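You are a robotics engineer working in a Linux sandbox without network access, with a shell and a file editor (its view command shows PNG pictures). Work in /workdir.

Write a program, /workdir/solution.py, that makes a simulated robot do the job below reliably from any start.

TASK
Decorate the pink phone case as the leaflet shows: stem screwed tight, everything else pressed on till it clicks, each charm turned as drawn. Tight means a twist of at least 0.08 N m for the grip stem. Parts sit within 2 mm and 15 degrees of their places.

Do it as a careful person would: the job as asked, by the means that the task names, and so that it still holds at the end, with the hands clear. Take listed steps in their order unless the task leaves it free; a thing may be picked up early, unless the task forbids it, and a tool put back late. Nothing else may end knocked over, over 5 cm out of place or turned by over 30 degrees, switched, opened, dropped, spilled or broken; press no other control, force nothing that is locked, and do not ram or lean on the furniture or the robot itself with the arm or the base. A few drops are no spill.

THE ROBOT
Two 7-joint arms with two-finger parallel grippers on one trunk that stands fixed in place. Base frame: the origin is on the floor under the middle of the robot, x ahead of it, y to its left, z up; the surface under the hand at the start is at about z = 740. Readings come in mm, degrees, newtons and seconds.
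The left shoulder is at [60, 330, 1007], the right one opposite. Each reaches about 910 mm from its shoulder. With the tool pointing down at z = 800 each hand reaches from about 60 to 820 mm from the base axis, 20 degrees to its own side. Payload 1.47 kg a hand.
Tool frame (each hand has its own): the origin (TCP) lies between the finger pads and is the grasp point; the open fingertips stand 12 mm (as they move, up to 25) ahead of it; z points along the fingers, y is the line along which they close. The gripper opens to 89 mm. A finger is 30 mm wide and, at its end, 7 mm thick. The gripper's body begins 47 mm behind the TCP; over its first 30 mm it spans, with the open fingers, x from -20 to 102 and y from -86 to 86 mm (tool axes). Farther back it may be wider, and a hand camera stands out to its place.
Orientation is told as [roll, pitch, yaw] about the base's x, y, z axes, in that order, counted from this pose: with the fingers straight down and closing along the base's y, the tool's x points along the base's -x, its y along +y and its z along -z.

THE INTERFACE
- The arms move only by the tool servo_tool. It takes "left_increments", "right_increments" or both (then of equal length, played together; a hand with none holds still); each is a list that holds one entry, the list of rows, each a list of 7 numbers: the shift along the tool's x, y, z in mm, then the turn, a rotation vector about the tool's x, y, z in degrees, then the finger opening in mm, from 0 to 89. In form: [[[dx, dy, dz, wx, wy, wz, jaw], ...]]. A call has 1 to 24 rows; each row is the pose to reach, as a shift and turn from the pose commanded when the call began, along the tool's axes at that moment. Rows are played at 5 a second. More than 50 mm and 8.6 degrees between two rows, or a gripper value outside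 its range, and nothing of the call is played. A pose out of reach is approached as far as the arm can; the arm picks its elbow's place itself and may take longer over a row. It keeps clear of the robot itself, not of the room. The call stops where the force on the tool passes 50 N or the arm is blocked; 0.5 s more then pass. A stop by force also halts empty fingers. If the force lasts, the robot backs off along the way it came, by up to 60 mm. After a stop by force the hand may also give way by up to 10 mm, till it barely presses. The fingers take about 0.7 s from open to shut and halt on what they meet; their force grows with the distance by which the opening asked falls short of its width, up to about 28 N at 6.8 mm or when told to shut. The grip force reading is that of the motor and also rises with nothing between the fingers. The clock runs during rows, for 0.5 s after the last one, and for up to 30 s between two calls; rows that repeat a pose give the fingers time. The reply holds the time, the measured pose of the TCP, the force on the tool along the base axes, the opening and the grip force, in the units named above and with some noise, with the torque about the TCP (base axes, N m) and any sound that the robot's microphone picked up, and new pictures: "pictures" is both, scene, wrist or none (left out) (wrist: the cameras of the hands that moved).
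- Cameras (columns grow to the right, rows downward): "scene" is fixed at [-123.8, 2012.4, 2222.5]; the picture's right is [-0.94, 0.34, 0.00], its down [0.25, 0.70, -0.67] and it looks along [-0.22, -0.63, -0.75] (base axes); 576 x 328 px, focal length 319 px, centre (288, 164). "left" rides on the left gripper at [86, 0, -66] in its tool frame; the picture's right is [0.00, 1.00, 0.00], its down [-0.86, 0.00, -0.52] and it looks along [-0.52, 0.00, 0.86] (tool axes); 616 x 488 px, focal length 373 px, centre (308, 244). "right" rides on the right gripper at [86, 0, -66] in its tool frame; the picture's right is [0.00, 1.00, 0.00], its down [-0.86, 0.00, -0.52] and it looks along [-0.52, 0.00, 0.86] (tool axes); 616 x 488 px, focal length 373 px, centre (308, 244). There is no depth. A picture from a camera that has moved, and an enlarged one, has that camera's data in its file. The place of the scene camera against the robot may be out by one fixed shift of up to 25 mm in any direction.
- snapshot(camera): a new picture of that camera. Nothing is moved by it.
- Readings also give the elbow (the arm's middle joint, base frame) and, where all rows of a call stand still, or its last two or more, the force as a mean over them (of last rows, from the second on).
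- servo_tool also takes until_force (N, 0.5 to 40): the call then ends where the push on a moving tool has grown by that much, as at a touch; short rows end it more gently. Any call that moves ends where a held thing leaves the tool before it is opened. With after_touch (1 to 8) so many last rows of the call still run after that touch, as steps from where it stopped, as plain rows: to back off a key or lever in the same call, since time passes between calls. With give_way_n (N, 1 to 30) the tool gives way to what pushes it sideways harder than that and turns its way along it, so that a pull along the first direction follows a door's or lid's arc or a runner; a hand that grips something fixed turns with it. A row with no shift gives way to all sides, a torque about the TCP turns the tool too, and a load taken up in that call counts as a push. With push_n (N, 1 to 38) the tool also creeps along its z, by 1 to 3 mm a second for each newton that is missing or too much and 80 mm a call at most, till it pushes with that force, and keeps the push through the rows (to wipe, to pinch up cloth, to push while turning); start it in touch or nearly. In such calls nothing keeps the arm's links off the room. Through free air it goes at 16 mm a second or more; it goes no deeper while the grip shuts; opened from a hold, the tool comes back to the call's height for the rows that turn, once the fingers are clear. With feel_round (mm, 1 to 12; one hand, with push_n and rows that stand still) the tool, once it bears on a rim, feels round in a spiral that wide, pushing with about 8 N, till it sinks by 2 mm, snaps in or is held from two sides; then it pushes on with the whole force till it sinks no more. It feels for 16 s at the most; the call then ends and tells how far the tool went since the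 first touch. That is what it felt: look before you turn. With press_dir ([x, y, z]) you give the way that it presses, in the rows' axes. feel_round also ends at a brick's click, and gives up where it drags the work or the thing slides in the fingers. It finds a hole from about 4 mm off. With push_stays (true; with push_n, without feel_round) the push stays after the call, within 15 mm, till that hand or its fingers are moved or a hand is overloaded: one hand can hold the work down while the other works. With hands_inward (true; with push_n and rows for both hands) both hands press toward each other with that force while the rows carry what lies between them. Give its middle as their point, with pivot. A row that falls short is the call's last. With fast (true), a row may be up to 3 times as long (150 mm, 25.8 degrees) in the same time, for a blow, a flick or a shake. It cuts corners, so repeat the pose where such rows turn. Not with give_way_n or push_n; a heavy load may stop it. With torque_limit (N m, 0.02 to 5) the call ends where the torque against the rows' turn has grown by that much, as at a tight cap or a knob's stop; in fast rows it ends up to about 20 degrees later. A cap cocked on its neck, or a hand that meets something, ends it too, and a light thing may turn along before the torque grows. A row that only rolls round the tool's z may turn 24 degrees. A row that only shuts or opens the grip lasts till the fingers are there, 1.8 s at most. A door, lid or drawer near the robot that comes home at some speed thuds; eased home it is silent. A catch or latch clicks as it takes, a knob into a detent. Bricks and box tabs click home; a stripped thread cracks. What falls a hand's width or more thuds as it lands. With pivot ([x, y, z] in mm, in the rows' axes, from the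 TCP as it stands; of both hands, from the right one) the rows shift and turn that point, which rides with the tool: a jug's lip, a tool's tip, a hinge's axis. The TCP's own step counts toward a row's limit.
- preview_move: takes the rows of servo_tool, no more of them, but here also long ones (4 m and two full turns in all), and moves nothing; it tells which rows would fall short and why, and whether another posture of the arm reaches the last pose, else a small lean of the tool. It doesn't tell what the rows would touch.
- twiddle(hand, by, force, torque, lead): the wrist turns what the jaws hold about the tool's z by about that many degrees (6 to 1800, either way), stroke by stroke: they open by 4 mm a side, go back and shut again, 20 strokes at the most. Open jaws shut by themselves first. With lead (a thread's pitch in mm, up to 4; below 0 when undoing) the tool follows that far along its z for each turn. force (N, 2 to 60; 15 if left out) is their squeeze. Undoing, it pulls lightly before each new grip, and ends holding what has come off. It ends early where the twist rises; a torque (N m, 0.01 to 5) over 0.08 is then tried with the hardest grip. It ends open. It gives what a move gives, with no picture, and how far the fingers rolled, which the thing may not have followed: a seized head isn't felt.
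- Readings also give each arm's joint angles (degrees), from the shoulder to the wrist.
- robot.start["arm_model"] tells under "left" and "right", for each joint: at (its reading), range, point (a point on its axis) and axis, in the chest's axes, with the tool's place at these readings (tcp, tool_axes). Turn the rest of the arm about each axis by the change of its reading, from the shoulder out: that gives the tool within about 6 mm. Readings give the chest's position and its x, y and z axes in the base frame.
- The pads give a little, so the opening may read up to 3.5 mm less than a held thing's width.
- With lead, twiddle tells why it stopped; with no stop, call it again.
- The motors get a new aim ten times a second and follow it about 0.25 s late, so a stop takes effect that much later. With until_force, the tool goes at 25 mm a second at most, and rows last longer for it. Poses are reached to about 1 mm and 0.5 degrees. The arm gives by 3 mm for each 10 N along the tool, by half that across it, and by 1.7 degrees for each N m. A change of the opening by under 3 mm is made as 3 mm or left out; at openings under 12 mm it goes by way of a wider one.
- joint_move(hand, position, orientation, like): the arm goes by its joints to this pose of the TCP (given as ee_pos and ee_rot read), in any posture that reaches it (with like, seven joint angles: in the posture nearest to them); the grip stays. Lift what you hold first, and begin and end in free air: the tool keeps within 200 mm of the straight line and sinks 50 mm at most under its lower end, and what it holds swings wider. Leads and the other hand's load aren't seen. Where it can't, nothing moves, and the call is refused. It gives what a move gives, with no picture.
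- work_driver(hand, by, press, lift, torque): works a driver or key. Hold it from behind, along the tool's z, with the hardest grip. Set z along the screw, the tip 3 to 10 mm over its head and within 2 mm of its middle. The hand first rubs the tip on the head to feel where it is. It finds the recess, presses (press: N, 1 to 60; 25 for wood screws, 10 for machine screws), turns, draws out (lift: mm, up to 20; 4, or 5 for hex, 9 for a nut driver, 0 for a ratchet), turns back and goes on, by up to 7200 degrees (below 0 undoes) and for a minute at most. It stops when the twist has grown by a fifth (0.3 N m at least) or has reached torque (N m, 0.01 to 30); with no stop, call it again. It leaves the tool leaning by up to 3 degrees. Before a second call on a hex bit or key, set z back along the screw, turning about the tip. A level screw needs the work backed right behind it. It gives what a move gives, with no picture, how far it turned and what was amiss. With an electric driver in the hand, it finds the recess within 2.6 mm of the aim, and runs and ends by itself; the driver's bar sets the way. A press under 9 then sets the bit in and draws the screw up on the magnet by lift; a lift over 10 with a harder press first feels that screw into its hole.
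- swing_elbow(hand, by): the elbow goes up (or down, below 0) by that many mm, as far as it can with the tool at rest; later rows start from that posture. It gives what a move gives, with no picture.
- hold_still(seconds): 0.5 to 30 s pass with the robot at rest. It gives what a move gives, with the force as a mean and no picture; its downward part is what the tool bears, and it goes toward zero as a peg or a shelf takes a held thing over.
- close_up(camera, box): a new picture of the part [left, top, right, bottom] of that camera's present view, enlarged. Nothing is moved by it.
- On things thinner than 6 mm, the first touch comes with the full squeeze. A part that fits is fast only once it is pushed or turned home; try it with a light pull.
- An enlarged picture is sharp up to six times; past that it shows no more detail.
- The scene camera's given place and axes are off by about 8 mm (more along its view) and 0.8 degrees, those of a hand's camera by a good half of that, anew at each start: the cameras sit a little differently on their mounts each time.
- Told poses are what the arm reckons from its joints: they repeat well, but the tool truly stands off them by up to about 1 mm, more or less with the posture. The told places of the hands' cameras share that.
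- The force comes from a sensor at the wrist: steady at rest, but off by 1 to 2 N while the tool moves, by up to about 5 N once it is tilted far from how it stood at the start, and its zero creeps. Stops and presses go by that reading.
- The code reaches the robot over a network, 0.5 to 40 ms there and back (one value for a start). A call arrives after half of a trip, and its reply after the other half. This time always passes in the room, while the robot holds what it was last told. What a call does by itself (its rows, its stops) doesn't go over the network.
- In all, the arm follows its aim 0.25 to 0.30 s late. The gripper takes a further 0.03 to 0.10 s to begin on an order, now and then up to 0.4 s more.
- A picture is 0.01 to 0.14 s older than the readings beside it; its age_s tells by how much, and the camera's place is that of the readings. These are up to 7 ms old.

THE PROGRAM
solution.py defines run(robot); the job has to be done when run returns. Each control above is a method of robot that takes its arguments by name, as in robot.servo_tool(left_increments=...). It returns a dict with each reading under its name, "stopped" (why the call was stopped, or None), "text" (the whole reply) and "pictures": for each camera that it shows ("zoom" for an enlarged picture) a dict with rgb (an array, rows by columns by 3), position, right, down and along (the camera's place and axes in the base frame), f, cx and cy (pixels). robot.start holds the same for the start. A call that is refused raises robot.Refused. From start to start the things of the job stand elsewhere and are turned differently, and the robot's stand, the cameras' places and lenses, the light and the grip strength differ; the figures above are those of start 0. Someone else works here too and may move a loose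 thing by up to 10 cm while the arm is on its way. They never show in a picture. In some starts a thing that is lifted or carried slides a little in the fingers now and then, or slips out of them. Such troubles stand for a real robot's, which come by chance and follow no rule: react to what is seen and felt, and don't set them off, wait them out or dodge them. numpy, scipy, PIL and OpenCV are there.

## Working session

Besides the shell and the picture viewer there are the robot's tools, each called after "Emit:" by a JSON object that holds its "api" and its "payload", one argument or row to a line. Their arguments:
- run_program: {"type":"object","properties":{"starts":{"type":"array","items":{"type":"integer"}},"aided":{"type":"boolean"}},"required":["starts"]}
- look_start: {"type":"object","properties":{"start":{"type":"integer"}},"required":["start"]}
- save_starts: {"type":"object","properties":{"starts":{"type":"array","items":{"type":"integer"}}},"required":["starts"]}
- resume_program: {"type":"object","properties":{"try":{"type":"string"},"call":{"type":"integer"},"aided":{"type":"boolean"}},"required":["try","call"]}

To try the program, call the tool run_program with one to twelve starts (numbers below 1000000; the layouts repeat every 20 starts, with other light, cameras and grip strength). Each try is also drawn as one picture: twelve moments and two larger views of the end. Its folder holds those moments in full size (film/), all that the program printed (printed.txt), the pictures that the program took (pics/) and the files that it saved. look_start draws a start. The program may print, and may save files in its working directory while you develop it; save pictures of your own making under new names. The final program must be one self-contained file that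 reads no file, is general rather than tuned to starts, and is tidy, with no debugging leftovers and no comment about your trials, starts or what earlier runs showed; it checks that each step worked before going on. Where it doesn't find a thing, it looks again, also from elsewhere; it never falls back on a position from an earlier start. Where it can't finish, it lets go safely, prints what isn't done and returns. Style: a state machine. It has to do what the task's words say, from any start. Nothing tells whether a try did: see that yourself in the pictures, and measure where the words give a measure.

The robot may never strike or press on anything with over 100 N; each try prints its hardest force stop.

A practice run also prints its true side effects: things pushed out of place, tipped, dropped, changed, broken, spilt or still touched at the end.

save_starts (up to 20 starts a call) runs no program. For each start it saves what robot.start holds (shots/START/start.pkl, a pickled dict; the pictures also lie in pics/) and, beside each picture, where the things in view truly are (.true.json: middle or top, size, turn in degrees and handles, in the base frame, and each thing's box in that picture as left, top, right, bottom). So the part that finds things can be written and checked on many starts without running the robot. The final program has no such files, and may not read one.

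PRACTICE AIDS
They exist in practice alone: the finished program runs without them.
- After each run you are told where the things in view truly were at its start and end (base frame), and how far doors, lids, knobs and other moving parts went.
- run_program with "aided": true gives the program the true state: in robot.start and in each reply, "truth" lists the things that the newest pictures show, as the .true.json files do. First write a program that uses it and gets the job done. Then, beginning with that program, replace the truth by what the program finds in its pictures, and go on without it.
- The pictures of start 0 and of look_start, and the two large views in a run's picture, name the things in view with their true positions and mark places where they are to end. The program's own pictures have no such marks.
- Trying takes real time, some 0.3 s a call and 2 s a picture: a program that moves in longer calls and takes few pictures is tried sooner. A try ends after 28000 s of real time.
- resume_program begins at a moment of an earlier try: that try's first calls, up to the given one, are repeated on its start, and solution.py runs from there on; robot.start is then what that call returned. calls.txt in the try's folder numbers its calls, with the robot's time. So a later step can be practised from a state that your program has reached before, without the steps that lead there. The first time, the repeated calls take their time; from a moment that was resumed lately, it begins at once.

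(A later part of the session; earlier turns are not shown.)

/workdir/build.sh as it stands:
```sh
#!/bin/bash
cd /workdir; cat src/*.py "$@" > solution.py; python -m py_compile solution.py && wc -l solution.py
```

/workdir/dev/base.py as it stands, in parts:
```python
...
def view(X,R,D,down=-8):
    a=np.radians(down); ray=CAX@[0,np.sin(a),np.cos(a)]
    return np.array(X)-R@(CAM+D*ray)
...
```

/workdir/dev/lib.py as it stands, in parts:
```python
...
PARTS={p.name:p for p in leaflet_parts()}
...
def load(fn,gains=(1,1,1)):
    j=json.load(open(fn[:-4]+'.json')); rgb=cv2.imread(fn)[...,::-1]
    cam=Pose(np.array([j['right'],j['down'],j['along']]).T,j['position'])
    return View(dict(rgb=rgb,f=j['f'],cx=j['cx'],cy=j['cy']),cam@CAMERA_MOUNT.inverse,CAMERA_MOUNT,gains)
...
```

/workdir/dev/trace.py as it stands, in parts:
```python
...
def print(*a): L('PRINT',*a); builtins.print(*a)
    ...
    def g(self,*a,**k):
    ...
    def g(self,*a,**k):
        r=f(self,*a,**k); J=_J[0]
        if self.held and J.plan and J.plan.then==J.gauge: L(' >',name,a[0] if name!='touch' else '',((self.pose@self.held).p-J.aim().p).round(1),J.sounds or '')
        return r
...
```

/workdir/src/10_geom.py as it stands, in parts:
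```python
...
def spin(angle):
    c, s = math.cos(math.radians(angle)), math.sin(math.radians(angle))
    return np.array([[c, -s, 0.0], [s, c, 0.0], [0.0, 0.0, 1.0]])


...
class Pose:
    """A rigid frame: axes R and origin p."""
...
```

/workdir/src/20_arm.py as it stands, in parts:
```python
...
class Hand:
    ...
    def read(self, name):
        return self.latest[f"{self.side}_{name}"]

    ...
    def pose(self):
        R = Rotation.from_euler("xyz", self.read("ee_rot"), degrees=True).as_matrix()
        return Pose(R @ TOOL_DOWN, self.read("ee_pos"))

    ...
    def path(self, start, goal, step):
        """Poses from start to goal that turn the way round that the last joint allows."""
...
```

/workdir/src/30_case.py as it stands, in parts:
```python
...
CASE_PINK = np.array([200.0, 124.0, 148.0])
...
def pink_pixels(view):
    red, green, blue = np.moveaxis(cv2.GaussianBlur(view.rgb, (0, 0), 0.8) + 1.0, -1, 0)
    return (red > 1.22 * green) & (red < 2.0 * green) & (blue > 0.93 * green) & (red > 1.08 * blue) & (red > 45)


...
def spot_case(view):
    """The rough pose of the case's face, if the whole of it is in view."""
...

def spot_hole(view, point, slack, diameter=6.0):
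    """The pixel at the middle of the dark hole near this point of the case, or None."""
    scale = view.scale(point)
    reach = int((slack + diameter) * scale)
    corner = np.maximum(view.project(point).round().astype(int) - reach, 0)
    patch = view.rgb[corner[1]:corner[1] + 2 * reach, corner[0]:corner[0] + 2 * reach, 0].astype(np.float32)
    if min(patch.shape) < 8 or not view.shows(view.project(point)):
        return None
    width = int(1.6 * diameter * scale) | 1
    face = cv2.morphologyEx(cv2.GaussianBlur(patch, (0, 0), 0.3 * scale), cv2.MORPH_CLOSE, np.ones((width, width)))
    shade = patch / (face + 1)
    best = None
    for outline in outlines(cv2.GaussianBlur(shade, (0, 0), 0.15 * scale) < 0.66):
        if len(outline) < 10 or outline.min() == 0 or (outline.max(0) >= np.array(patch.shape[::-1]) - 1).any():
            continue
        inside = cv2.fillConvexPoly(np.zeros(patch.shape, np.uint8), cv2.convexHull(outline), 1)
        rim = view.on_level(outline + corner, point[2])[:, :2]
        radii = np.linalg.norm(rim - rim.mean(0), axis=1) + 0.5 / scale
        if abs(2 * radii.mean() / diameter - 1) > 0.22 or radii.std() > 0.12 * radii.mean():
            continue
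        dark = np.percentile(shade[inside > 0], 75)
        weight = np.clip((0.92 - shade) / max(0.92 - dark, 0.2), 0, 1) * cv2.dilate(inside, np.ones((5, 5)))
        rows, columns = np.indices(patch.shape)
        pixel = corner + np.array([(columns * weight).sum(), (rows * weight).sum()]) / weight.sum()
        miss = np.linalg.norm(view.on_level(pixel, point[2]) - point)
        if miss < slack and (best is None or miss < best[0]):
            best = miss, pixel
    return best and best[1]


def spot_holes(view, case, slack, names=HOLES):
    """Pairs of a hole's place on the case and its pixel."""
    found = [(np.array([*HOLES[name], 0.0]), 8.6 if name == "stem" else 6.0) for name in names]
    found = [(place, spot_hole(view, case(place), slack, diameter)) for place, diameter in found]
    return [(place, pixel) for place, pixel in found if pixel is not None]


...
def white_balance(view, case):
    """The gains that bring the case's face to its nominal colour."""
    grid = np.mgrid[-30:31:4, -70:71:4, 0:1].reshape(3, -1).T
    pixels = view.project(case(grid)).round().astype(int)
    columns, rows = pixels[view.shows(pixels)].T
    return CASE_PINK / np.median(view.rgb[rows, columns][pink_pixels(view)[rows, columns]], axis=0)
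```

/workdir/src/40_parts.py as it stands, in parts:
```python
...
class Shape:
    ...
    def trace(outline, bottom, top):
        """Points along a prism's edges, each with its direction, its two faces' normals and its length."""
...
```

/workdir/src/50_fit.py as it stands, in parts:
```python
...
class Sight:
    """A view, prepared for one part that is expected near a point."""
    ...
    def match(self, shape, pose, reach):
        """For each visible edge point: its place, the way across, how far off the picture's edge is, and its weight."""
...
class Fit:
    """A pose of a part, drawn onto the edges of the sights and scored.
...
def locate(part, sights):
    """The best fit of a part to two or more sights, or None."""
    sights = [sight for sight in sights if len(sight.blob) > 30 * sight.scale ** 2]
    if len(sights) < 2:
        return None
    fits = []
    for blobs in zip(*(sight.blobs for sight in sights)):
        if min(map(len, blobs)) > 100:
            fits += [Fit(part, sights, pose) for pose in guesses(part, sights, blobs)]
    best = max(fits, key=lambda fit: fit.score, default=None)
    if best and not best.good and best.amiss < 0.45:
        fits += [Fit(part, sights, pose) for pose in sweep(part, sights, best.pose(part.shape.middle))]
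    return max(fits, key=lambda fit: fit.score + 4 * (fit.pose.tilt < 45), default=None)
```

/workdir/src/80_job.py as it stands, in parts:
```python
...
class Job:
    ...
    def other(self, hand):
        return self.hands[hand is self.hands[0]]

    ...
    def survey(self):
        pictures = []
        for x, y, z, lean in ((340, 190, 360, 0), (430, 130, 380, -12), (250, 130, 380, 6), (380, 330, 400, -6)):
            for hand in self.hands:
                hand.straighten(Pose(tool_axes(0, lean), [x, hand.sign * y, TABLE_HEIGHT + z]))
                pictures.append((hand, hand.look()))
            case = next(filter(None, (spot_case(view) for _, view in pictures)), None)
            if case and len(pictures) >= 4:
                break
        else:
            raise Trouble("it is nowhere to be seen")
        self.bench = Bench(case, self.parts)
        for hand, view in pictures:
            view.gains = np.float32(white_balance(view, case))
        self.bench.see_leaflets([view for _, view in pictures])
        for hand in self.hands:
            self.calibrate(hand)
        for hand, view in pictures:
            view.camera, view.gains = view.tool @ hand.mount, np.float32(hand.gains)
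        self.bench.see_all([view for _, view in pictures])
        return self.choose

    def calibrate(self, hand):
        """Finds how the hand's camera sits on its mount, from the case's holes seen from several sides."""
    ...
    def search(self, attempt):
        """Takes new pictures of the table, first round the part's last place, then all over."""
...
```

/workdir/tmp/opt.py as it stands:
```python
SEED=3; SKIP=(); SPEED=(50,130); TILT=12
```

View /workdir/tmp/a.png

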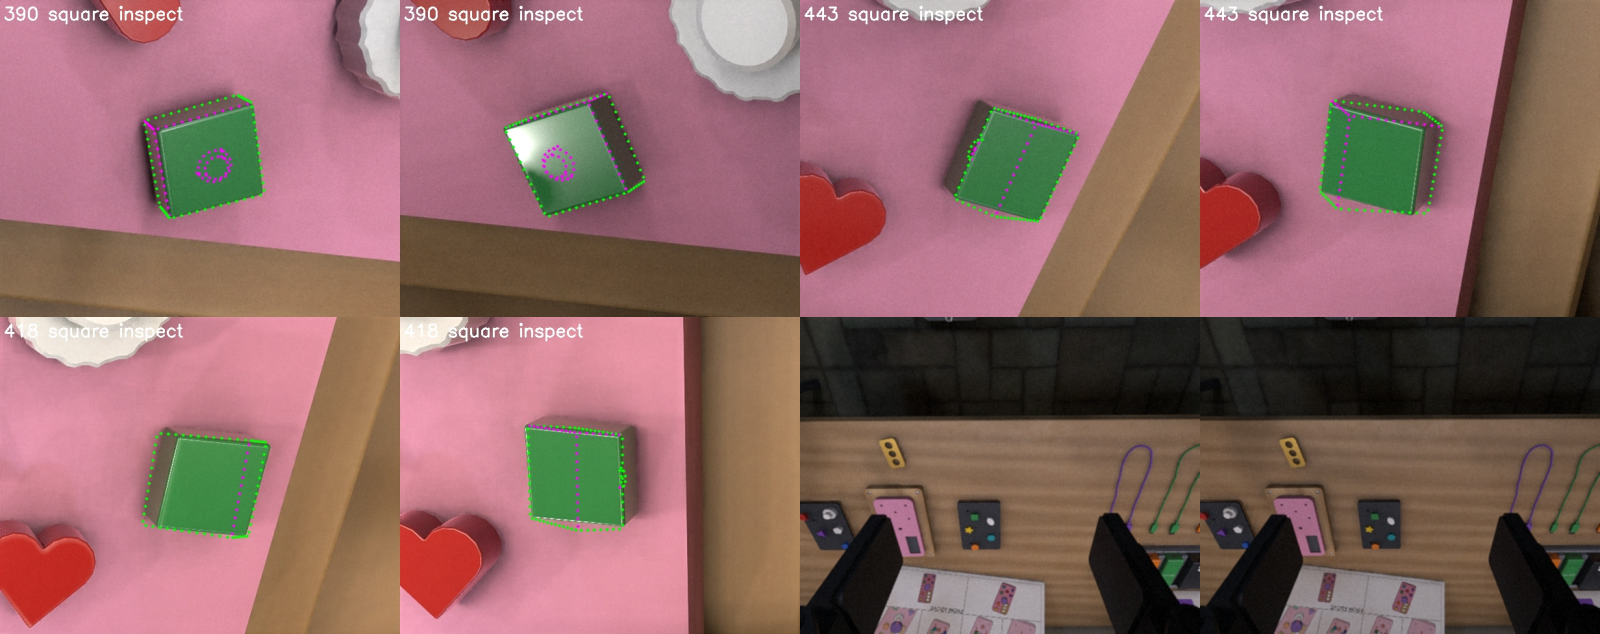

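```bash
cd /workdir
cat > dev/mkset.py <<'E'
# collects all recorded inspections -> tmp/set.pkl : (run, call, part, [(png, R, p, gains)], truth middle, truth tilt, recorded tilt)
exec(open('/workdir/dev/lib.py').read())
out=pickle.load(open('tmp/set.pkl','rb')) if os.path.exists('tmp/set.pkl') else []; have={o['run'] for o in out}
for tr in sorted(glob.glob('runs/0[3-9]*/trace.txt')):
    d=os.path.dirname(tr)
    if d in have or d<'runs/033': continue
    fs=[f for f in sorted(glob.glob(d+'/pics/*.png'),key=lambda f:int(os.path.basename(f).split('_')[0])) if not os.path.basename(f).startswith('000')]
    k=0; last=0; side=None; cur=[]; cal={'l':[],'r':[]}; M={}; G={}; part=None; state=''
    lines=open(tr).read().split('\n')
    def take(n):
        global k
        for _ in range(n):
            if k<len(fs): cur.append((fs[k],side)); k+=1
    pend=[]
    for i,l in enumerate(lines):
        m=re.match(r'\s*\S+\s+#(\d+) ([lr])',l)
        if m:
            n=int(m[1]); take(n-last-1); last=n; side=m[2]; continue
        b=l[7:]
        if b.startswith(' mount') or b.startswith(' fit inspect') or b.startswith('== find'):
            nx=next((int(re.search(r'#(\d+)',x)[1]) for x in lines[i:] if re.match(r'\s*\S+\s+#\d+',x)),last+2)
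            if nx>last+1 and not b.startswith('== find'): take(1); last+=1
        if b.startswith(' mount'):
            c=[float(x) for x in re.findall(r'\[(.*?)\]',b)[1].split()]; case=Pose(spin(-90),c)
            vs=[load(f) for f,s in cur[-6:] if s==side and 'zoom' not in f]; S=[(v,spot_holes(v,spot_case(v) or case,13)) for v in vs]; S=[s for s in S if len(s[1])>=4]
            if len(S)>=3: M[side],case,e=calibrate(S,case); G[side]=np.median([white_balance(v,case) for v,_ in S],axis=0)
            cur.clear()
        elif b.startswith('== find'): part=b.split()[2]; cur.clear()
        elif b.startswith(' fit inspect'):
            z=[(f,s) for f,s in cur if 'zoom' in f]; cur.clear()
            if len(z) in(2,4) and 'err' in b and all(s in M for _,s in z):
                p,e=[np.array([float(x) for x in g.split()]) for g in re.findall(r'\[(.*?)\]',b)[:2]]
                vs=[]
                for f,s in z: v=load(f); vs.append((f,v.tool.R,v.tool.p,M[s].R,M[s].p,G[s]))
                out.append(dict(run=d,call=last,part=part,views=vs,p=p,err=e,T=int(b.split('T')[-1]),tilt=float(re.search(r'tilt (\S+)',b)[1]),line=b))
    print(d,len(out),k,len(fs),flush=True)
pickle.dump(out,open('tmp/set.pkl','wb'))
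E
time python dev/mkset.py 2>&1 | tail -8; python - <<'E'
import pickle
S=pickle.load(open('/workdir/tmp/set.pkl','rb')); import numpy as np,re
print(len(S))
bad=[s for s in S if abs(s['T']-s['tilt'])>12 and float(re.search(r'out (\S+)',s['line'])[1])>0.62 and float(re.search(r'amiss (\S+)',s['line'])[1])<0.2 and np.linalg.norm(s['err'])<12]
for s in bad: print(s['run'][5:],s['call'],s['part'],len(s['views']),s['line'][13:])
E
```

```text
runs/045_start109 312 106 106
runs/046_start112 318 118 118
runs/046_start117 328 135 135
runs/046_start85 331 71 71
runs/046_start99 344 149 149
runs/047_start110 357 187 187
runs/047_start113 370 170 170
runs/047_start118 387 174 174
387
046_start99 423 square 2 [838.25  94.79 749.2 ] tilt 147.5 yaw 68.4 score 88 out 0.91 amiss 0.00 err [ 2.3 -0.8  1.6] T31
047_start118 390 square 2 [603.64 -55.04 776.96] tilt 175.5 yaw 113.4 score 27 out 0.79 amiss 0.07 err [-0.2 -0.1  3. ] T0
real	0m29.724s
user	0m26.871s
sys	0m0.798s
```

```bash
cd /workdir; rm tmp/set.pkl; sed -i "s/z=\[(f,s) for f,s in cur if 'zoom' in f\]; cur.clear()/z=[(f,s) for f,s in cur if 'zoom' in f]; z=z[len(z)%2:]; cur.clear()/" dev/mkset.py; python dev/mkset.py 2>&1 | tail -1; python - <<'E'
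import pickle
S=pickle.load(open('/workdir/tmp/set.pkl','rb')); import numpy as np,re
print(len(S))
g=lambda s,k: float(re.search(k+r' (\S+)',s['line'])[1])
ok=[s for s in S if g(s,'out')>0.62 and g(s,'amiss')<0.2 and np.linalg.norm(s['err'])<12]
for s in ok:
    if abs(s['T']-s['tilt'])>12: print(s['run'][5:],s['call'],s['part'],len(s['views']),s['line'][13:])
print('rejected')
for s in S:
    if not(g(s,'out')>0.62 and g(s,'amiss')<0.2) and np.linalg.norm(s['err'])<12: print(s['run'][5:],s['call'],s['part'],len(s['views']),s['line'][13:])
for p in 'stem guard round star heart square triangle hexagon diamond disc'.split():
    a=np.array([(g(s,'out'),g(s,'score')/len(s['views'])) for s in ok if s['part']==p and abs(s['T']-s['tilt'])<=12]); print(p,len(a),np.percentile(a,[2,10,50],axis=0).T.round(2).tolist())
E
```

```text
runs/047_start118 715 174 174
715
046_start99 423 square 2 [838.25  94.79 749.2 ] tilt 147.5 yaw 68.4 score 88 out 0.91 amiss 0.00 err [ 2.3 -0.8  1.6] T31
047_start113 275 heart 2 [ 491.01 -222.53  763.52] tilt 179.5 yaw -165.6 score 78 out 0.90 amiss 0.01 err [0.1 0.1 3.6] T0
047_start113 418 square 2 [452.89 -58.02 770.59] tilt 42.1 yaw 0.3 score 7 out 0.73 amiss 0.04 err [-0.9 -0.7  1. ] T0
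047_start118 390 square 2 [603.64 -55.04 776.96] tilt 175.5 yaw 113.4 score 27 out 0.79 amiss 0.07 err [-0.2 -0.1  3. ] T0
047_start118 443 square 2 [604.25 -53.87 771.43] tilt 39.9 yaw 0.3 score -2 out 0.63 amiss 0.07 err [-0.7  0.9  1.9] T0
rejected
039_start85 621 triangle 2 [463.74 -33.   745.61] tilt 78.6 yaw 14.8 score -81 out 0.39 amiss 0.22 err [-2.8  5.3  0.3] T90
039_start85 649 triangle 2 [465.1  -39.2  744.99] tilt 133.7 yaw -37.4 score -67 out 0.43 amiss 0.17 err [-2.   1.9 -1.6] T90
039_start85 705 triangle 2 [463.89 -32.91 745.03] tilt 77.9 yaw 16.2 score -79 out 0.41 amiss 0.23 err [-2.5  5.4 -0.3] T90
039_start85 734 triangle 2 [465.22 -39.26 745.  ] tilt 134.6 yaw -37.1 score -65 out 0.43 amiss 0.17 err [-1.9  1.8 -1.6] T90
039_start85 795 triangle 2 [464.   -32.88 745.04] tilt 78.6 yaw 15.2 score -78 out 0.41 amiss 0.23 err [-2.5  5.4 -0.3] T90
stem 80 [[0.75, 0.8, 0.85], [-13.4, 8.93, 46.25]]
guard 156 [[0.8, 0.82, 0.88], [2.55, 64.62, 165.0]]
round 60 [[0.86, 0.9, 0.93], [17.54, 25.0, 42.25]]
star 45 [[0.68, 0.74, 0.81], [27.28, 35.4, 64.0]]
heart 40 [[0.83, 0.86, 0.91], [39.62, 44.25, 52.5]]
square 56 [[0.75, 0.8, 0.92], [29.65, 35.5, 57.75]]
triangle 40 [[0.79, 0.85, 0.9], [40.24, 44.18, 50.25]]
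hexagon 46 [[0.84, 0.88, 0.94], [31.3, 43.75, 58.25]]
diamond 39 [[0.83, 0.9, 0.94], [36.54, 42.7, 53.5]]
disc 37 [[0.76, 0.79, 0.87], [89.6, 103.1, 121.5]]
```

```bash
cd /workdir; cat > dev/replay.py <<'E'
exec(open('/workdir/dev/lib.py').read())
S=pickle.load(open('tmp/set.pkl','rb')); g=lambda s,k: float(re.search(k+r' (\S+)',s['line'])[1])
def sights(s):
    part=PARTS[s['part']]; out=[]
    for f,R,p,mR,mp,G in s['views']:
        v=load(f,G); v.camera=v.tool@Pose(mR,mp); out.append(Sight(v,part,s['p']))
    return part,out
def go(s):
    part,ss=sights(s); t=time.time(); f=locate(part,ss)
    print(s['run'][5:],s['call'],s['part'],len(ss),'T',s['T'],'was %.0f %.0f'%(s['tilt'],g(s,'score')),'now',f and '%.0f score %.0f out %.2f amiss %.2f %s'%(f.pose.tilt,f.score,f.outline,f.amiss,f.good),'%.1fs'%(time.time()-t),'' if f and abs(f.pose.tilt-s['T'])<12 else '<<<<',flush=True)
if __name__=='__main__':
    for s in S:
        if np.linalg.norm(s['err'])<12 and eval(sys.argv[1]): go(s)
E
python - <<'E'
p='/workdir/src/50_fit.py'; s=open(p).read()
s=s.replace("    if best and not best.good and best.amiss < 0.45:","    if best and best.amiss < 0.45 and not (best.good and best.score > 25 * len(sights)):")
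open(p,'w').write(s)
E
python dev/replay.py "g(s,'score')/len(s['views'])<28"
```

```text
033_start1 123 stem 4 T 125 was 126 3 now 126 score 116 out 0.88 amiss 0.02 True 1.2s 
033_start12 43 stem 2 T 0 was 3 37 now 0 score 114 out 0.85 amiss 0.03 True 0.7s 
033_start18 44 stem 2 T 0 was 3 38 now 1 score 111 out 0.86 amiss 0.03 True 0.7s 
033_start19 41 stem 2 T 0 was 3 25 now 1 score 104 out 0.82 amiss 0.03 True 0.7s 
033_start19 61 stem 4 T 125 was 126 44 now 126 score 136 out 0.88 amiss 0.02 True 0.7s 
033_start3 42 stem 2 T 0 was 2 40 now 0 score 122 out 0.86 amiss 0.03 True 0.7s 
033_start3 79 stem 4 T 125 was 125 61 now 125 score 103 out 0.85 amiss 0.02 True 1.3s 
033_start6 40 stem 2 T 0 was 3 55 now 0 score 132 out 0.83 amiss 0.03 True 0.7s 
033_start9 43 stem 2 T 0 was 2 42 now 0 score 124 out 0.90 amiss 0.03 True 0.7s 
034_start62 41 stem 2 T 0 was 3 7 now 1 score 87 out 0.85 amiss 0.03 True 0.7s 
034_start62 120 round 2 T 0 was 1 55 now 1 score 56 out 0.95 amiss 0.13 True 0.4s 
034_start66 41 stem 2 T 0 was 2 42 now 0 score 121 out 0.80 amiss 0.03 True 0.7s 
034_start67 42 stem 2 T 0 was 3 47 now 0 score 117 out 0.85 amiss 0.03 True 0.7s 
034_start68 40 stem 2 T 0 was 2 -2 now 0 score 92 out 0.85 amiss 0.03 True 0.7s 
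034_start70 42 stem 2 T 0 was 3 41 now 1 score 125 out 0.84 amiss 0.03 True 0.7s 
034_start70 318 round 2 T 0 was 1 50 now 2 score 50 out 0.90 amiss 0.13 True 1.6s 
034_start72 41 stem 2 T 0 was 2 19 now 0 score 90 out 0.86 amiss 0.03 True 0.7s 
035_start72 42 guard 2 T 0 was 1 -135 now 1 score 383 out 0.92 amiss 0.09 True 32.8s 
037_start72 281 guard 4 T 180 was 180 10 now 180 score -7 out 0.91 amiss 0.01 True 59.8s 
037_start72 309 guard 4 T 180 was 180 -5 now 180 score -46 out 0.90 amiss 0.02 True 59.3s 
037_start72 417 guard 4 T 180 was 180 -54 now 180 score -78 out 0.89 amiss 0.01 True 60.4s 
037_start72 448 guard 4 T 180 was 180 37 now 180 score 21 out 0.90 amiss 0.01 True 61.8s 
037_start72 589 guard 4 T 180 was 180 12 now 180 score -15 out 0.91 amiss 0.01 True 66.2s 
037_start72 619 guard 4 T 180 was 180 25 now 179 score -3 out 0.91 amiss 0.01 True 72.0s 
039_start80 43 stem 2 T 0 was 2 22 now 0 score 108 out 0.86 amiss 0.03 True 0.9s 
039_start80 79 stem 4 T 125 was 126 15 now 126 score 115 out 0.89 amiss 0.01 True 1.6s 
039_start85 72 stem 4 T 125 was 125 44 now 126 score 160 out 0.88 amiss 0.02 True 1.5s 
039_start85 276 round 4 T 90 was 90 97 now 90 score 93 out 0.84 amiss 0.02 True 3.5s 
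039_start85 621 triangle 2 T 90 was 79 -81 now 90 score 32 out 0.68 amiss 0.08 True 6.0s 
039_start85 649 triangle 2 T 90 was 134 -67 now 90 score 40 out 0.75 amiss 0.11 True 6.1s 
039_start85 705 triangle 2 T 90 was 78 -79 now 90 score 27 out 0.68 amiss 0.09 True 6.1s 
039_start85 734 triangle 2 T 90 was 135 -65 now 89 score 38 out 0.74 amiss 0.11 True 6.0s 
039_start85 795 triangle 2 T 90 was 79 -78 now 90 score 32 out 0.68 amiss 0.08 True 5.9s 
039_start96 61 stem 4 T 0 was 3 -49 now 1 score 118 out 0.76 amiss 0.05 True 1.5s 
039_start96 80 stem 2 T 0 was 4 -30 now 0 score 56 out 0.85 amiss 0.03 True 0.8s 
039_start99 41 stem 2 T 0 was 2 36 now 0 score 113 out 0.87 amiss 0.03 True 0.8s 
039_start99 70 stem 2 T 0 was 3 -43 now 1 score 69 out 0.81 amiss 0.04 True 0.8s 
039_start99 114 stem 2 T 0 was 2 -4 now 1 score 73 out 0.88 amiss 0.02 True 0.8s 
044_start96 64 stem 2 T 0 was 1 53 now None 0.1s <<<<
044_start96 174 round 4 T 0 was 1 100 now 1 score 98 out 0.92 amiss 0.13 True 3.3s 
046_start112 165 round 4 T 0 was 1 51 now 1 score 69 out 0.90 amiss 0.06 True 3.4s 
046_start85 154 round 2 T 0 was 0 34 now 2 score 27 out 0.90 amiss 0.19 True 1.5s 
046_start99 269 round 2 T 0 was 0 40 now 0 score 37 out 0.89 amiss 0.15 True 1.8s 
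047_start113 186 round 2 T 0 was 2 42 now 4 score 46 out 0.90 amiss 0.08 True 1.7s 
047_start113 418 square 2 T 0 was 42 7 now 3 score 57 out 0.75 amiss 0.07 True 4.7s 
047_start113 620 hexagon 2 T 0 was 2 41 now 5 score 57 out 0.84 amiss 0.07 True 3.9s 
047_start118 259 star 2 T 0 was 0 44 now 1 score 49 out 0.66 amiss 0.11 True 5.5s 
047_start118 390 square 2 T 0 was 176 27 now 2 score 33 out 0.78 amiss 0.06 True 5.0s 
047_start118 443 square 2 T 0 was 40 -2 now 5 score 51 out 0.77 amiss 0.07 True 0.5s 
047_start118 735 square 2 T 33 was 34 36 now 144 score 55 out 0.81 amiss 0.05 True 0.5s <<<<
```

```bash
cd /workdir; cat > tmp/c1.py <<'E'
__name__='x'
exec(open('/workdir/dev/replay.py').read())
_F=Fit.__init__; A=[]
def fi(self,*a,**k): _F(self,*a,**k); A.append(self)
Fit.__init__=fi
for s in S:
    if s['part']=='square' and np.linalg.norm(s['err'])<12 and (s['run'][5:8]>='046'):
        A.clear(); part,ss=sights(s); locate(part,ss); A.sort(key=lambda f:-f.score); seen=[]
        for f in A:
            if all(abs(f.pose.tilt-t)>15 for t,_ in seen): seen.append((round(f.pose.tilt),round(f.score)))
        print(s['run'][5:],s['call'],len(ss),'T',s['T'],seen[:4],len(A),flush=True)
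E
python tmp/c1.py
```

```text
046_start112 267 2 T 0 [(1, 133), (179, 110), (20, -22)] 18
046_start112 281 2 T 31 [(32, 92), (148, 87), (87, 14), (119, -60)] 18
046_start117 285 2 T 0 [(1, 114), (179, 97)] 18
046_start117 305 2 T 28 [(29, 87), (49, 11), (112, 7), (131, -2)] 72
046_start117 320 2 T 31 [(33, 99), (48, 12), (17, 7), (132, -4)] 72
046_start117 347 2 T 31 [(31, 117), (146, 99), (48, 7), (131, -7)] 28
046_start85 253 2 T 0 [(1, 123), (179, 107), (20, -2)] 18
046_start99 402 2 T 0 [(1, 119), (179, 100), (20, -29)] 18
046_start99 423 2 T 31 [(148, 88), (32, 87), (16, -23), (166, -45)] 15
046_start99 443 2 T 31 [(33, 115), (147, 99), (162, -10), (86, -17)] 25
047_start110 449 2 T 0 [(2, 112), (179, 99), (21, -12), (160, -25)] 18
047_start110 481 2 T 0 [(2, 80), (177, 62), (38, 1), (126, -2)] 22
047_start110 536 2 T 0 [(5, 71), (175, 47), (39, -3), (141, -14)] 26
047_start113 322 2 T 0 [(1, 118), (179, 102), (25, -2)] 18
047_start113 355 2 T 0 [(6, 63), (174, 45), (96, 12), (40, -20)] 20
047_start113 418 2 T 0 [(3, 57), (107, 12), (92, 7), (40, 5)] 78
047_start113 434 2 T 0 [(6, 74), (174, 52), (41, -4), (140, -9)] 22
047_start118 351 2 T 0 [(1, 113), (178, 97), (21, 0)] 24
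047_start118 390 2 T 0 [(2, 33), (176, 27), (109, 15), (42, 1)] 80
047_start118 443 2 T 0 [(5, 51), (175, 35), (40, 1), (88, 0)] 20
047_start118 526 2 T 0 [(1, 55), (179, 39), (80, 26), (100, 17)] 20
047_start118 562 2 T 38 [(40, 78), (140, 67), (86, -11), (173, -46)] 20
047_start118 600 2 T 40 [(41, 80), (139, 72), (87, -50)] 18
047_start118 615 2 T 37 [(37, 71), (140, 54), (75, -19), (53, -28)] 79
047_start118 650 2 T 35 [(37, 84), (143, 70), (95, -55)] 16
047_start118 663 2 T 34 [(35, 78), (145, 65), (86, -5), (172, -61)] 20
047_start118 684 4 T 34 [(35, 147), (144, 122), (125, -55), (51, -78)] 24
047_start118 697 2 T 33 [(144, 54), (36, 41), (107, -55), (86, -65)] 20
047_start118 719 4 T 33 [(35, 154), (145, 128), (77, -29), (92, -91)] 22
047_start118 735 2 T 33 [(144, 55), (35, 35), (108, -46), (86, -63)] 20
```

```bash
cd /workdir; python - <<'E'
p='/workdir/src/50_fit.py'; s=open(p).read()
s=s.replace("    if best and best.amiss < 0.45 and not (best.good and best.score > 25 * len(sights)):","    if best and best.amiss < 0.45 and not (best.good and (best.outline > 0.85 or best.score > 25 * len(sights))):")
open(p,'w').write(s)
p='/workdir/src/30_case.py'; s=open(p).read()
s=s.replace('''def spot_hole(view''','''def agreed_case(views):
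    """The rough pose of a case on which two views agree, unlike those drawn on the leaflet; or None."""
    cases = [case for case in map(spot_case, views) if case]
    votes = [sum(np.linalg.norm(case.p - other.p) < 25 for other in cases) for case in cases]
    return cases[np.argmax(votes)] if max(votes, default=0) >= 2 else None


def spot_hole(view''',1)
s=s.replace('''    return CASE_PINK / np.median(view.rgb[rows, columns][pink_pixels(view)[rows, columns]], axis=0)
''','''    face = view.rgb[rows, columns][pink_pixels(view)[rows, columns]]
    return np.float32(CASE_PINK / np.median(face, axis=0) if len(face) else (1, 1, 1))
''')
open(p,'w').write(s)
p='/workdir/src/80_job.py'; s=open(p).read()
s=s.replace("case = next(filter(None, (spot_case(view) for _, view in pictures)), None)","case = agreed_case([view for _, view in pictures])")
s=s.replace("view.gains = np.float32(white_balance(view, case))","view.gains = white_balance(view, case)")
open(p,'w').write(s)
E
cat > tmp/sv.py <<'E'
exec(open('/workdir/dev/lib.py').read())
import collections
C=collections.Counter()
for d in sorted(glob.glob('runs/0[1-9]*')):
    if d<'runs/020': continue
    fs=[f for f in sorted(glob.glob(d+'/pics/*[tf].png')) if 'scene' not in f and '/000' not in f][:4]
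    if len(fs)<4: continue
    vs=[load(f) for f in fs]
    if abs(vs[0].tool.p[0]-340)>15 or abs(vs[3].tool.p[0]-430)>15: continue
    cs=[spot_case(v) for v in vs]; a=agreed_case(vs); n=sum(c is not None for c in cs); good=sum(c is not None and a is not None and np.linalg.norm(c.p-a.p)<25 for c in cs)
    C[(n,good)]+=1
    if good<2 or good<n: print(d,[c and c.p[:2].round() for c in cs])
print(C)
E
python tmp/sv.py
```

```text
runs/047_start118 [array([1018., -134.]), array([624., -28.]), array([632., -31.]), array([627., -28.])]
Counter({(4, np.int64(4)): 83, (2, np.int64(2)): 6, (3, np.int64(3)): 6, (4, np.int64(3)): 1})
```

```bash
cd /workdir; echo "SEED=11; SKIP=(); SPEED=(40,90); TILT=10" > tmp/opt.py; ./build.sh dev/trace.py dev/scramble.py tmp/opt.py
```

```text
1806 solution.py
```

Emit:
{"api": "run_program", "payload": {
  "starts": [111,114,115,116,119,124],
  "aided": true
}}

```text
start 111: the program ran to its end; ended at 1498 s after 860 calls; force stops 0; side effects: none; picture: runs/048_start111/film.png
truly, at the start (base frame, mm): star charm middle [499.0, 170.0, 754.0], turned -70.0 degrees; round charm middle [548.0, 170.0, 754.0], turned -90.0 degrees; triangle charm middle [558.0, -172.0, 758.0], turned -40.0 degrees; square charm middle [443.0, 183.0, 758.0], turned -59.0 degrees; heart charm middle [492.0, -175.0, 758.0], turned -11.0 degrees; diamond charm middle [548.0, -130.0, 754.0], turned -120.0 degrees; hexagon charm middle [523.0, 220.0, 754.0], turned -75.0 degrees; camera guard middle [353.0, 76.0, 744.0], turned -111.0 degrees; grip stem middle [448.0, -130.0, 759.0], turned -90.0 degrees; pentagon charm middle [499.0, -130.0, 754.0], turned -65.0 degrees; charm case middle [488.0, 20.0, 762.0], turned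 -90.0 degrees; oval charm middle [473.0, 220.0, 754.0], turned -65.0 degrees; leaflet middle [739.0, -36.0, 873.0], turned -105.0 degrees
truly, at the end (base frame, mm): star charm middle [552.0, -1.0, 771.0], turned 126.0 degrees; round charm middle [521.0, -1.0, 771.0], turned -146.0 degrees; triangle charm middle [453.0, 48.0, 771.0], turned 30.0 degrees; square charm middle [454.0, -4.0, 771.0], turned 90.0 degrees; heart charm middle [436.0, 21.0, 771.0], turned -90.0 degrees; diamond charm middle [418.0, 46.0, 771.0], turned -89.0 degrees; hexagon charm middle [418.0, -4.0, 771.0], turned 89.0 degrees; camera guard middle [534.0, 39.0, 770.0], turned -91.0 degrees; grip stem middle [483.0, 21.0, 776.0], turned 97.0 degrees; grip disc middle [483.0, 21.0, 787.0], turned -115.0 degrees; purple lead middle [388.0, 515.0, 742.0]; pocket power bank middle [623.0, 545.0, 771.0], turned -90.0 degrees; pocket power bank middle [623.0, 600.0, 771.0], turned -90.0 degrees
stem: DROPPED v48
guard: DROPPED v57
guard: stopped in row 8 (left hand): the held thing left the tool; the commanded pose is now the measured one
round: DROPPED v55
star: DROPPED v63
heart: DROPPED v63
square: DROPPED v50
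triangle: DROPPED v48
hexagon: DROPPED v75
diamond: DROPPED v42
diamond: the fingers did not close on it as planned
disc: DROPPED v83
The case is decorated.

start 114: the program ran to its end; ended at 1547 s after 927 calls; force stops 0; side effects: none; picture: runs/048_start114/film.png
truly, at the start (base frame, mm): star charm middle [543.0, 216.0, 758.0], turned 118.0 degrees; round charm middle [607.0, 210.0, 758.0], turned -56.0 degrees; triangle charm middle [567.0, -127.0, 758.0], turned 123.0 degrees; square charm middle [498.0, 220.0, 754.0], turned -60.0 degrees; heart charm middle [523.0, -130.0, 754.0], turned -50.0 degrees; diamond charm middle [598.0, -80.0, 754.0], turned -120.0 degrees; hexagon charm middle [573.0, 270.0, 754.0], turned -75.0 degrees; camera guard middle [340.0, 173.0, 744.0], turned -168.0 degrees; grip stem middle [498.0, -80.0, 759.0], turned -90.0 degrees; grip disc middle [435.0, -161.0, 745.0], turned 8.0 degrees; pentagon charm middle [549.0, -80.0, 754.0], turned -65.0 degrees; charm case middle [538.0, 70.0, 762.0], turned -90.0 degrees; oval charm middle [523.0, 270.0, 754.0], turned -65.0 degrees
truly, at the end (base frame, mm): round charm middle [571.0, 50.0, 771.0], turned -32.0 degrees; triangle charm middle [503.0, 98.0, 771.0], turned 30.0 degrees; square charm middle [504.0, 46.0, 771.0], turned 90.0 degrees; heart charm middle [486.0, 71.0, 771.0], turned -90.0 degrees; diamond charm middle [468.0, 96.0, 771.0], turned -91.0 degrees; hexagon charm middle [468.0, 46.0, 771.0], turned -90.0 degrees; camera guard middle [584.0, 90.0, 770.0], turned -90.0 degrees; grip stem middle [533.0, 71.0, 776.0], turned -12.0 degrees; grip disc middle [533.0, 71.0, 787.0], turned -1.0 degrees; purple lead middle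 [438.0, 565.0, 742.0]; oval charm middle [523.0, 270.0, 754.0], turned -65.0 degrees
stem: DROPPED v59
guard: DROPPED v47
round: DROPPED v74
star: DROPPED v57
heart: DROPPED v71
square: DROPPED v58
triangle: DROPPED v74
hexagon: DROPPED v49
diamond: DROPPED v47
disc: DROPPED v58
disc: the fingers did not close on it as planned
The case is decorated.

start 115: the program ran to its end; ended at 1428 s after 831 calls; force stops 0; side effects: none; picture: runs/048_start115/film.png
truly, at the start (base frame, mm): star charm middle [489.0, 157.0, 758.0], turned -91.0 degrees; round charm middle [598.0, 120.0, 754.0], turned -90.0 degrees; triangle charm middle [572.0, -228.0, 758.0], turned -157.0 degrees; square charm middle [498.0, 120.0, 754.0], turned -60.0 degrees; heart charm middle [523.0, -230.0, 754.0], turned -50.0 degrees; diamond charm middle [598.0, -180.0, 754.0], turned -120.0 degrees; hexagon charm middle [573.0, 170.0, 754.0], turned -75.0 degrees; camera guard middle [664.0, -102.0, 744.0], turned 7.0 degrees; grip stem middle [498.0, -180.0, 759.0], turned -90.0 degrees; grip disc middle [443.0, 58.0, 745.0], turned -98.0 degrees; pentagon charm middle [549.0, -180.0, 754.0], turned -65.0 degrees; oval charm middle [523.0, 170.0, 754.0], turned -65.0 degrees; charm case middle [538.0, -30.0, 762.0], turned -90.0 degrees; leaflet middle [830.0, -49.0, 873.0], turned -80.0 degrees
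truly, at the end (base frame, mm): round charm middle [571.0, -51.0, 771.0], turned 43.0 degrees; triangle charm middle [507.0, -5.0, 771.0], turned -90.0 degrees; square charm middle [504.0, -55.0, 771.0], turned -90.0 degrees; heart charm middle [486.0, -30.0, 771.0], turned -89.0 degrees; diamond charm middle [468.0, -5.0, 771.0], turned 91.0 degrees; hexagon charm middle [468.0, -55.0, 771.0], turned -90.0 degrees; camera guard middle [584.0, -11.0, 770.0], turned 90.0 degrees; grip stem middle [533.0, -30.0, 776.0], turned 68.0 degrees; grip disc middle [533.0, -30.0, 787.0], turned -147.0 degrees; purple lead middle [438.0, 465.0, 742.0]; large purple plug middle [558.0, 489.0, 744.0], turned -90.0 degrees; oval charm middle [523.0, 170.0, 754.0], turned -65.0 degrees; pocket power bank middle [673.0, 495.0, 771.0], turned -90.0 degrees; pocket power bank middle [673.0, 550.0, 771.0], turned -90.0 degrees
stem: DROPPED v71
guard: DROPPED v81
round: DROPPED v42
round: it is no longer where it was
round: it is no longer where it was
star: DROPPED v79
heart: DROPPED v79
square: DROPPED v86
triangle: DROPPED v74
hexagon: DROPPED v70
diamond: DROPPED v59
disc: DROPPED v90
The case is decorated.

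start 116: the program ran to its end; ended at 1436 s after 838 calls; force stops 0; side effects: none; picture: runs/048_start116/film.png
truly, at the start (base frame, mm): star charm middle [599.0, 170.0, 754.0], turned -70.0 degrees; round charm middle [648.0, 170.0, 754.0], turned -90.0 degrees; triangle charm middle [625.0, -181.0, 754.0], turned -115.0 degrees; square charm middle [658.0, 233.0, 758.0], turned 164.0 degrees; heart charm middle [550.0, -190.0, 758.0], turned -117.0 degrees; diamond charm middle [648.0, -130.0, 754.0], turned -120.0 degrees; hexagon charm middle [623.0, 220.0, 754.0], turned -75.0 degrees; camera guard middle [442.0, 114.0, 744.0], turned 165.0 degrees; grip stem middle [548.0, -130.0, 759.0], turned -90.0 degrees; grip disc middle [536.0, -59.0, 745.0], turned 94.0 degrees; oval charm middle [573.0, 220.0, 754.0], turned -65.0 degrees; charm case middle [588.0, 20.0, 762.0], turned -90.0 degrees; pentagon charm middle [599.0, -130.0, 754.0], turned -65.0 degrees; purple lead middle [488.0, 515.0, 742.0]
truly, at the end (base frame, mm): star charm middle [652.0, -1.0, 771.0], turned 53.0 degrees; round charm middle [621.0, -1.0, 771.0], turned -93.0 degrees; triangle charm middle [557.0, 45.0, 771.0], turned -90.0 degrees; square charm middle [554.0, -5.0, 771.0], turned -90.0 degrees; heart charm middle [536.0, 20.0, 771.0], turned -91.0 degrees; diamond charm middle [518.0, 45.0, 771.0], turned -91.0 degrees; hexagon charm middle [518.0, -5.0, 771.0], turned -90.0 degrees; camera guard middle [634.0, 39.0, 770.0], turned 89.0 degrees; grip stem middle [583.0, 20.0, 776.0], turned 171.0 degrees; grip disc middle [583.0, 20.0, 787.0], turned -62.0 degrees; purple lead middle [488.0, 515.0, 742.0]
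stem: DROPPED v43
guard: DROPPED v77
round: DROPPED v70
star: DROPPED v40
star: the fingers did not close on it as planned
star: the fingers did not close on it as planned
star: the fingers did not close on it as planned
star: the fingers did not close on it as planned
star: the fingers did not close on it as planned
heart: DROPPED v56
square: DROPPED v83
triangle: DROPPED v74
hexagon: DROPPED v54
diamond: DROPPED v66
disc: DROPPED v46
The case is decorated.

start 119: the program ran to its end; ended at 1721 s after 988 calls; force stops 0; side effects: none; picture: runs/048_start119/film.png
truly, at the start (base frame, mm): star charm middle [583.0, 230.0, 758.0], turned 11.0 degrees; round charm middle [698.0, 220.0, 754.0], turned -90.0 degrees; triangle charm middle [675.0, -131.0, 754.0], turned -115.0 degrees; square charm middle [645.0, 229.0, 758.0], turned 27.0 degrees; heart charm middle [614.0, -123.0, 758.0], turned -108.0 degrees; diamond charm middle [709.0, -120.0, 758.0], turned -20.0 degrees; hexagon charm middle [704.0, 260.0, 758.0], turned -108.0 degrees; camera guard middle [474.0, 240.0, 744.0], turned 66.0 degrees; grip stem middle [598.0, -80.0, 759.0], turned -90.0 degrees; grip disc middle [758.0, -8.0, 745.0], turned 175.0 degrees; oval charm middle [623.0, 270.0, 754.0], turned -65.0 degrees; pentagon charm middle [649.0, -80.0, 754.0], turned -65.0 degrees; purple lead middle [538.0, 565.0, 742.0]; charm case middle [638.0, 70.0, 762.0], turned -90.0 degrees; small purple plug middle [657.0, 541.0, 744.0], turned -90.0 degrees; large purple plug middle [658.0, 589.0, 744.0], turned -90.0 degrees
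truly, at the end (base frame, mm): star charm middle [704.0, 49.0, 771.0], turned -162.0 degrees; round charm middle [671.0, 50.0, 771.0], turned -96.0 degrees; triangle charm middle [603.0, 93.0, 771.0], turned 150.0 degrees; square charm middle [604.0, 46.0, 771.0], turned -90.0 degrees; heart charm middle [586.0, 71.0, 771.0], turned -90.0 degrees; diamond charm middle [568.0, 96.0, 771.0], turned -91.0 degrees; hexagon charm middle [568.0, 46.0, 771.0], turned -30.0 degrees; camera guard middle [684.0, 90.0, 770.0], turned 90.0 degrees; grip stem middle [633.0, 71.0, 776.0], turned 75.0 degrees; grip disc middle [633.0, 71.0, 787.0], turned -107.0 degrees
stem: DROPPED v73
guard: DROPPED v81
round: DROPPED v47
star: DROPPED v79
star: the fingers did not close on it as planned
star: the fingers did not close on it as planned
star: stopped in row 6 (right hand): the held thing left the tool; the commanded pose is now the measured one
star: stopped in row 12 (left hand): the held thing left the tool; the commanded pose is now the measured one
heart: DROPPED v88
square: DROPPED v85
triangle: DROPPED v42
hexagon: DROPPED v83
diamond: DROPPED v65
disc: DROPPED v49
The case is decorated.

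start 124: the program ran to its end; ended at 1627 s after 938 calls; force stops 0; side effects: none; picture: runs/048_start124/film.png
truly, at the start (base frame, mm): star charm middle [639.0, 265.0, 758.0], turned -80.0 degrees; round charm middle [698.0, 270.0, 754.0], turned -90.0 degrees; triangle charm middle [675.0, -81.0, 754.0], turned -115.0 degrees; square charm middle [598.0, 270.0, 754.0], turned -60.0 degrees; heart charm middle [623.0, -80.0, 754.0], turned -50.0 degrees; diamond charm middle [698.0, -30.0, 754.0], turned -120.0 degrees; hexagon charm middle [673.0, 320.0, 754.0], turned -75.0 degrees; camera guard middle [594.0, 409.0, 744.0], turned -2.0 degrees; grip stem middle [598.0, -30.0, 759.0], turned -90.0 degrees; grip disc middle [475.0, -169.0, 745.0], turned 162.0 degrees; pentagon charm middle [649.0, -30.0, 754.0], turned -65.0 degrees; charm case middle [638.0, 120.0, 762.0], turned -90.0 degrees; oval charm middle [623.0, 320.0, 754.0], turned -65.0 degrees
truly, at the end (base frame, mm): star charm middle [703.0, 99.0, 771.0], turned 126.0 degrees; round charm middle [671.0, 100.0, 771.0], turned -97.0 degrees; triangle charm middle [603.0, 148.0, 771.0], turned 30.0 degrees; square charm middle [604.0, 96.0, 771.0], turned -180.0 degrees; heart charm middle [586.0, 121.0, 771.0], turned -89.0 degrees; diamond charm middle [568.0, 146.0, 771.0], turned 90.0 degrees; hexagon charm middle [568.0, 96.0, 771.0], turned 151.0 degrees; camera guard middle [684.0, 140.0, 770.0], turned -90.0 degrees; grip stem middle [633.0, 121.0, 776.0], turned 2.0 degrees; grip disc middle [633.0, 121.0, 787.0], turned -144.0 degrees; oval charm middle [623.0, 320.0, 754.0], turned -65.0 degrees; purple lead middle [538.0, 615.0, 742.0]
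stem: DROPPED v65
guard: DROPPED v65
round: DROPPED v87
star: DROPPED v59
star: stopped in row 6 (left hand): the held thing left the tool; the commanded pose is now the measured one
heart: DROPPED v71
square: DROPPED v71
triangle: DROPPED v47
triangle: stopped in row 4 (left hand): the held thing left the tool; the commanded pose is now the measured one
hexagon: DROPPED v85
diamond: DROPPED v84
diamond: stopped in row 7 (left hand): the held thing left the tool; the commanded pose is now the measured one
disc: DROPPED v67
The case is decorated.
```

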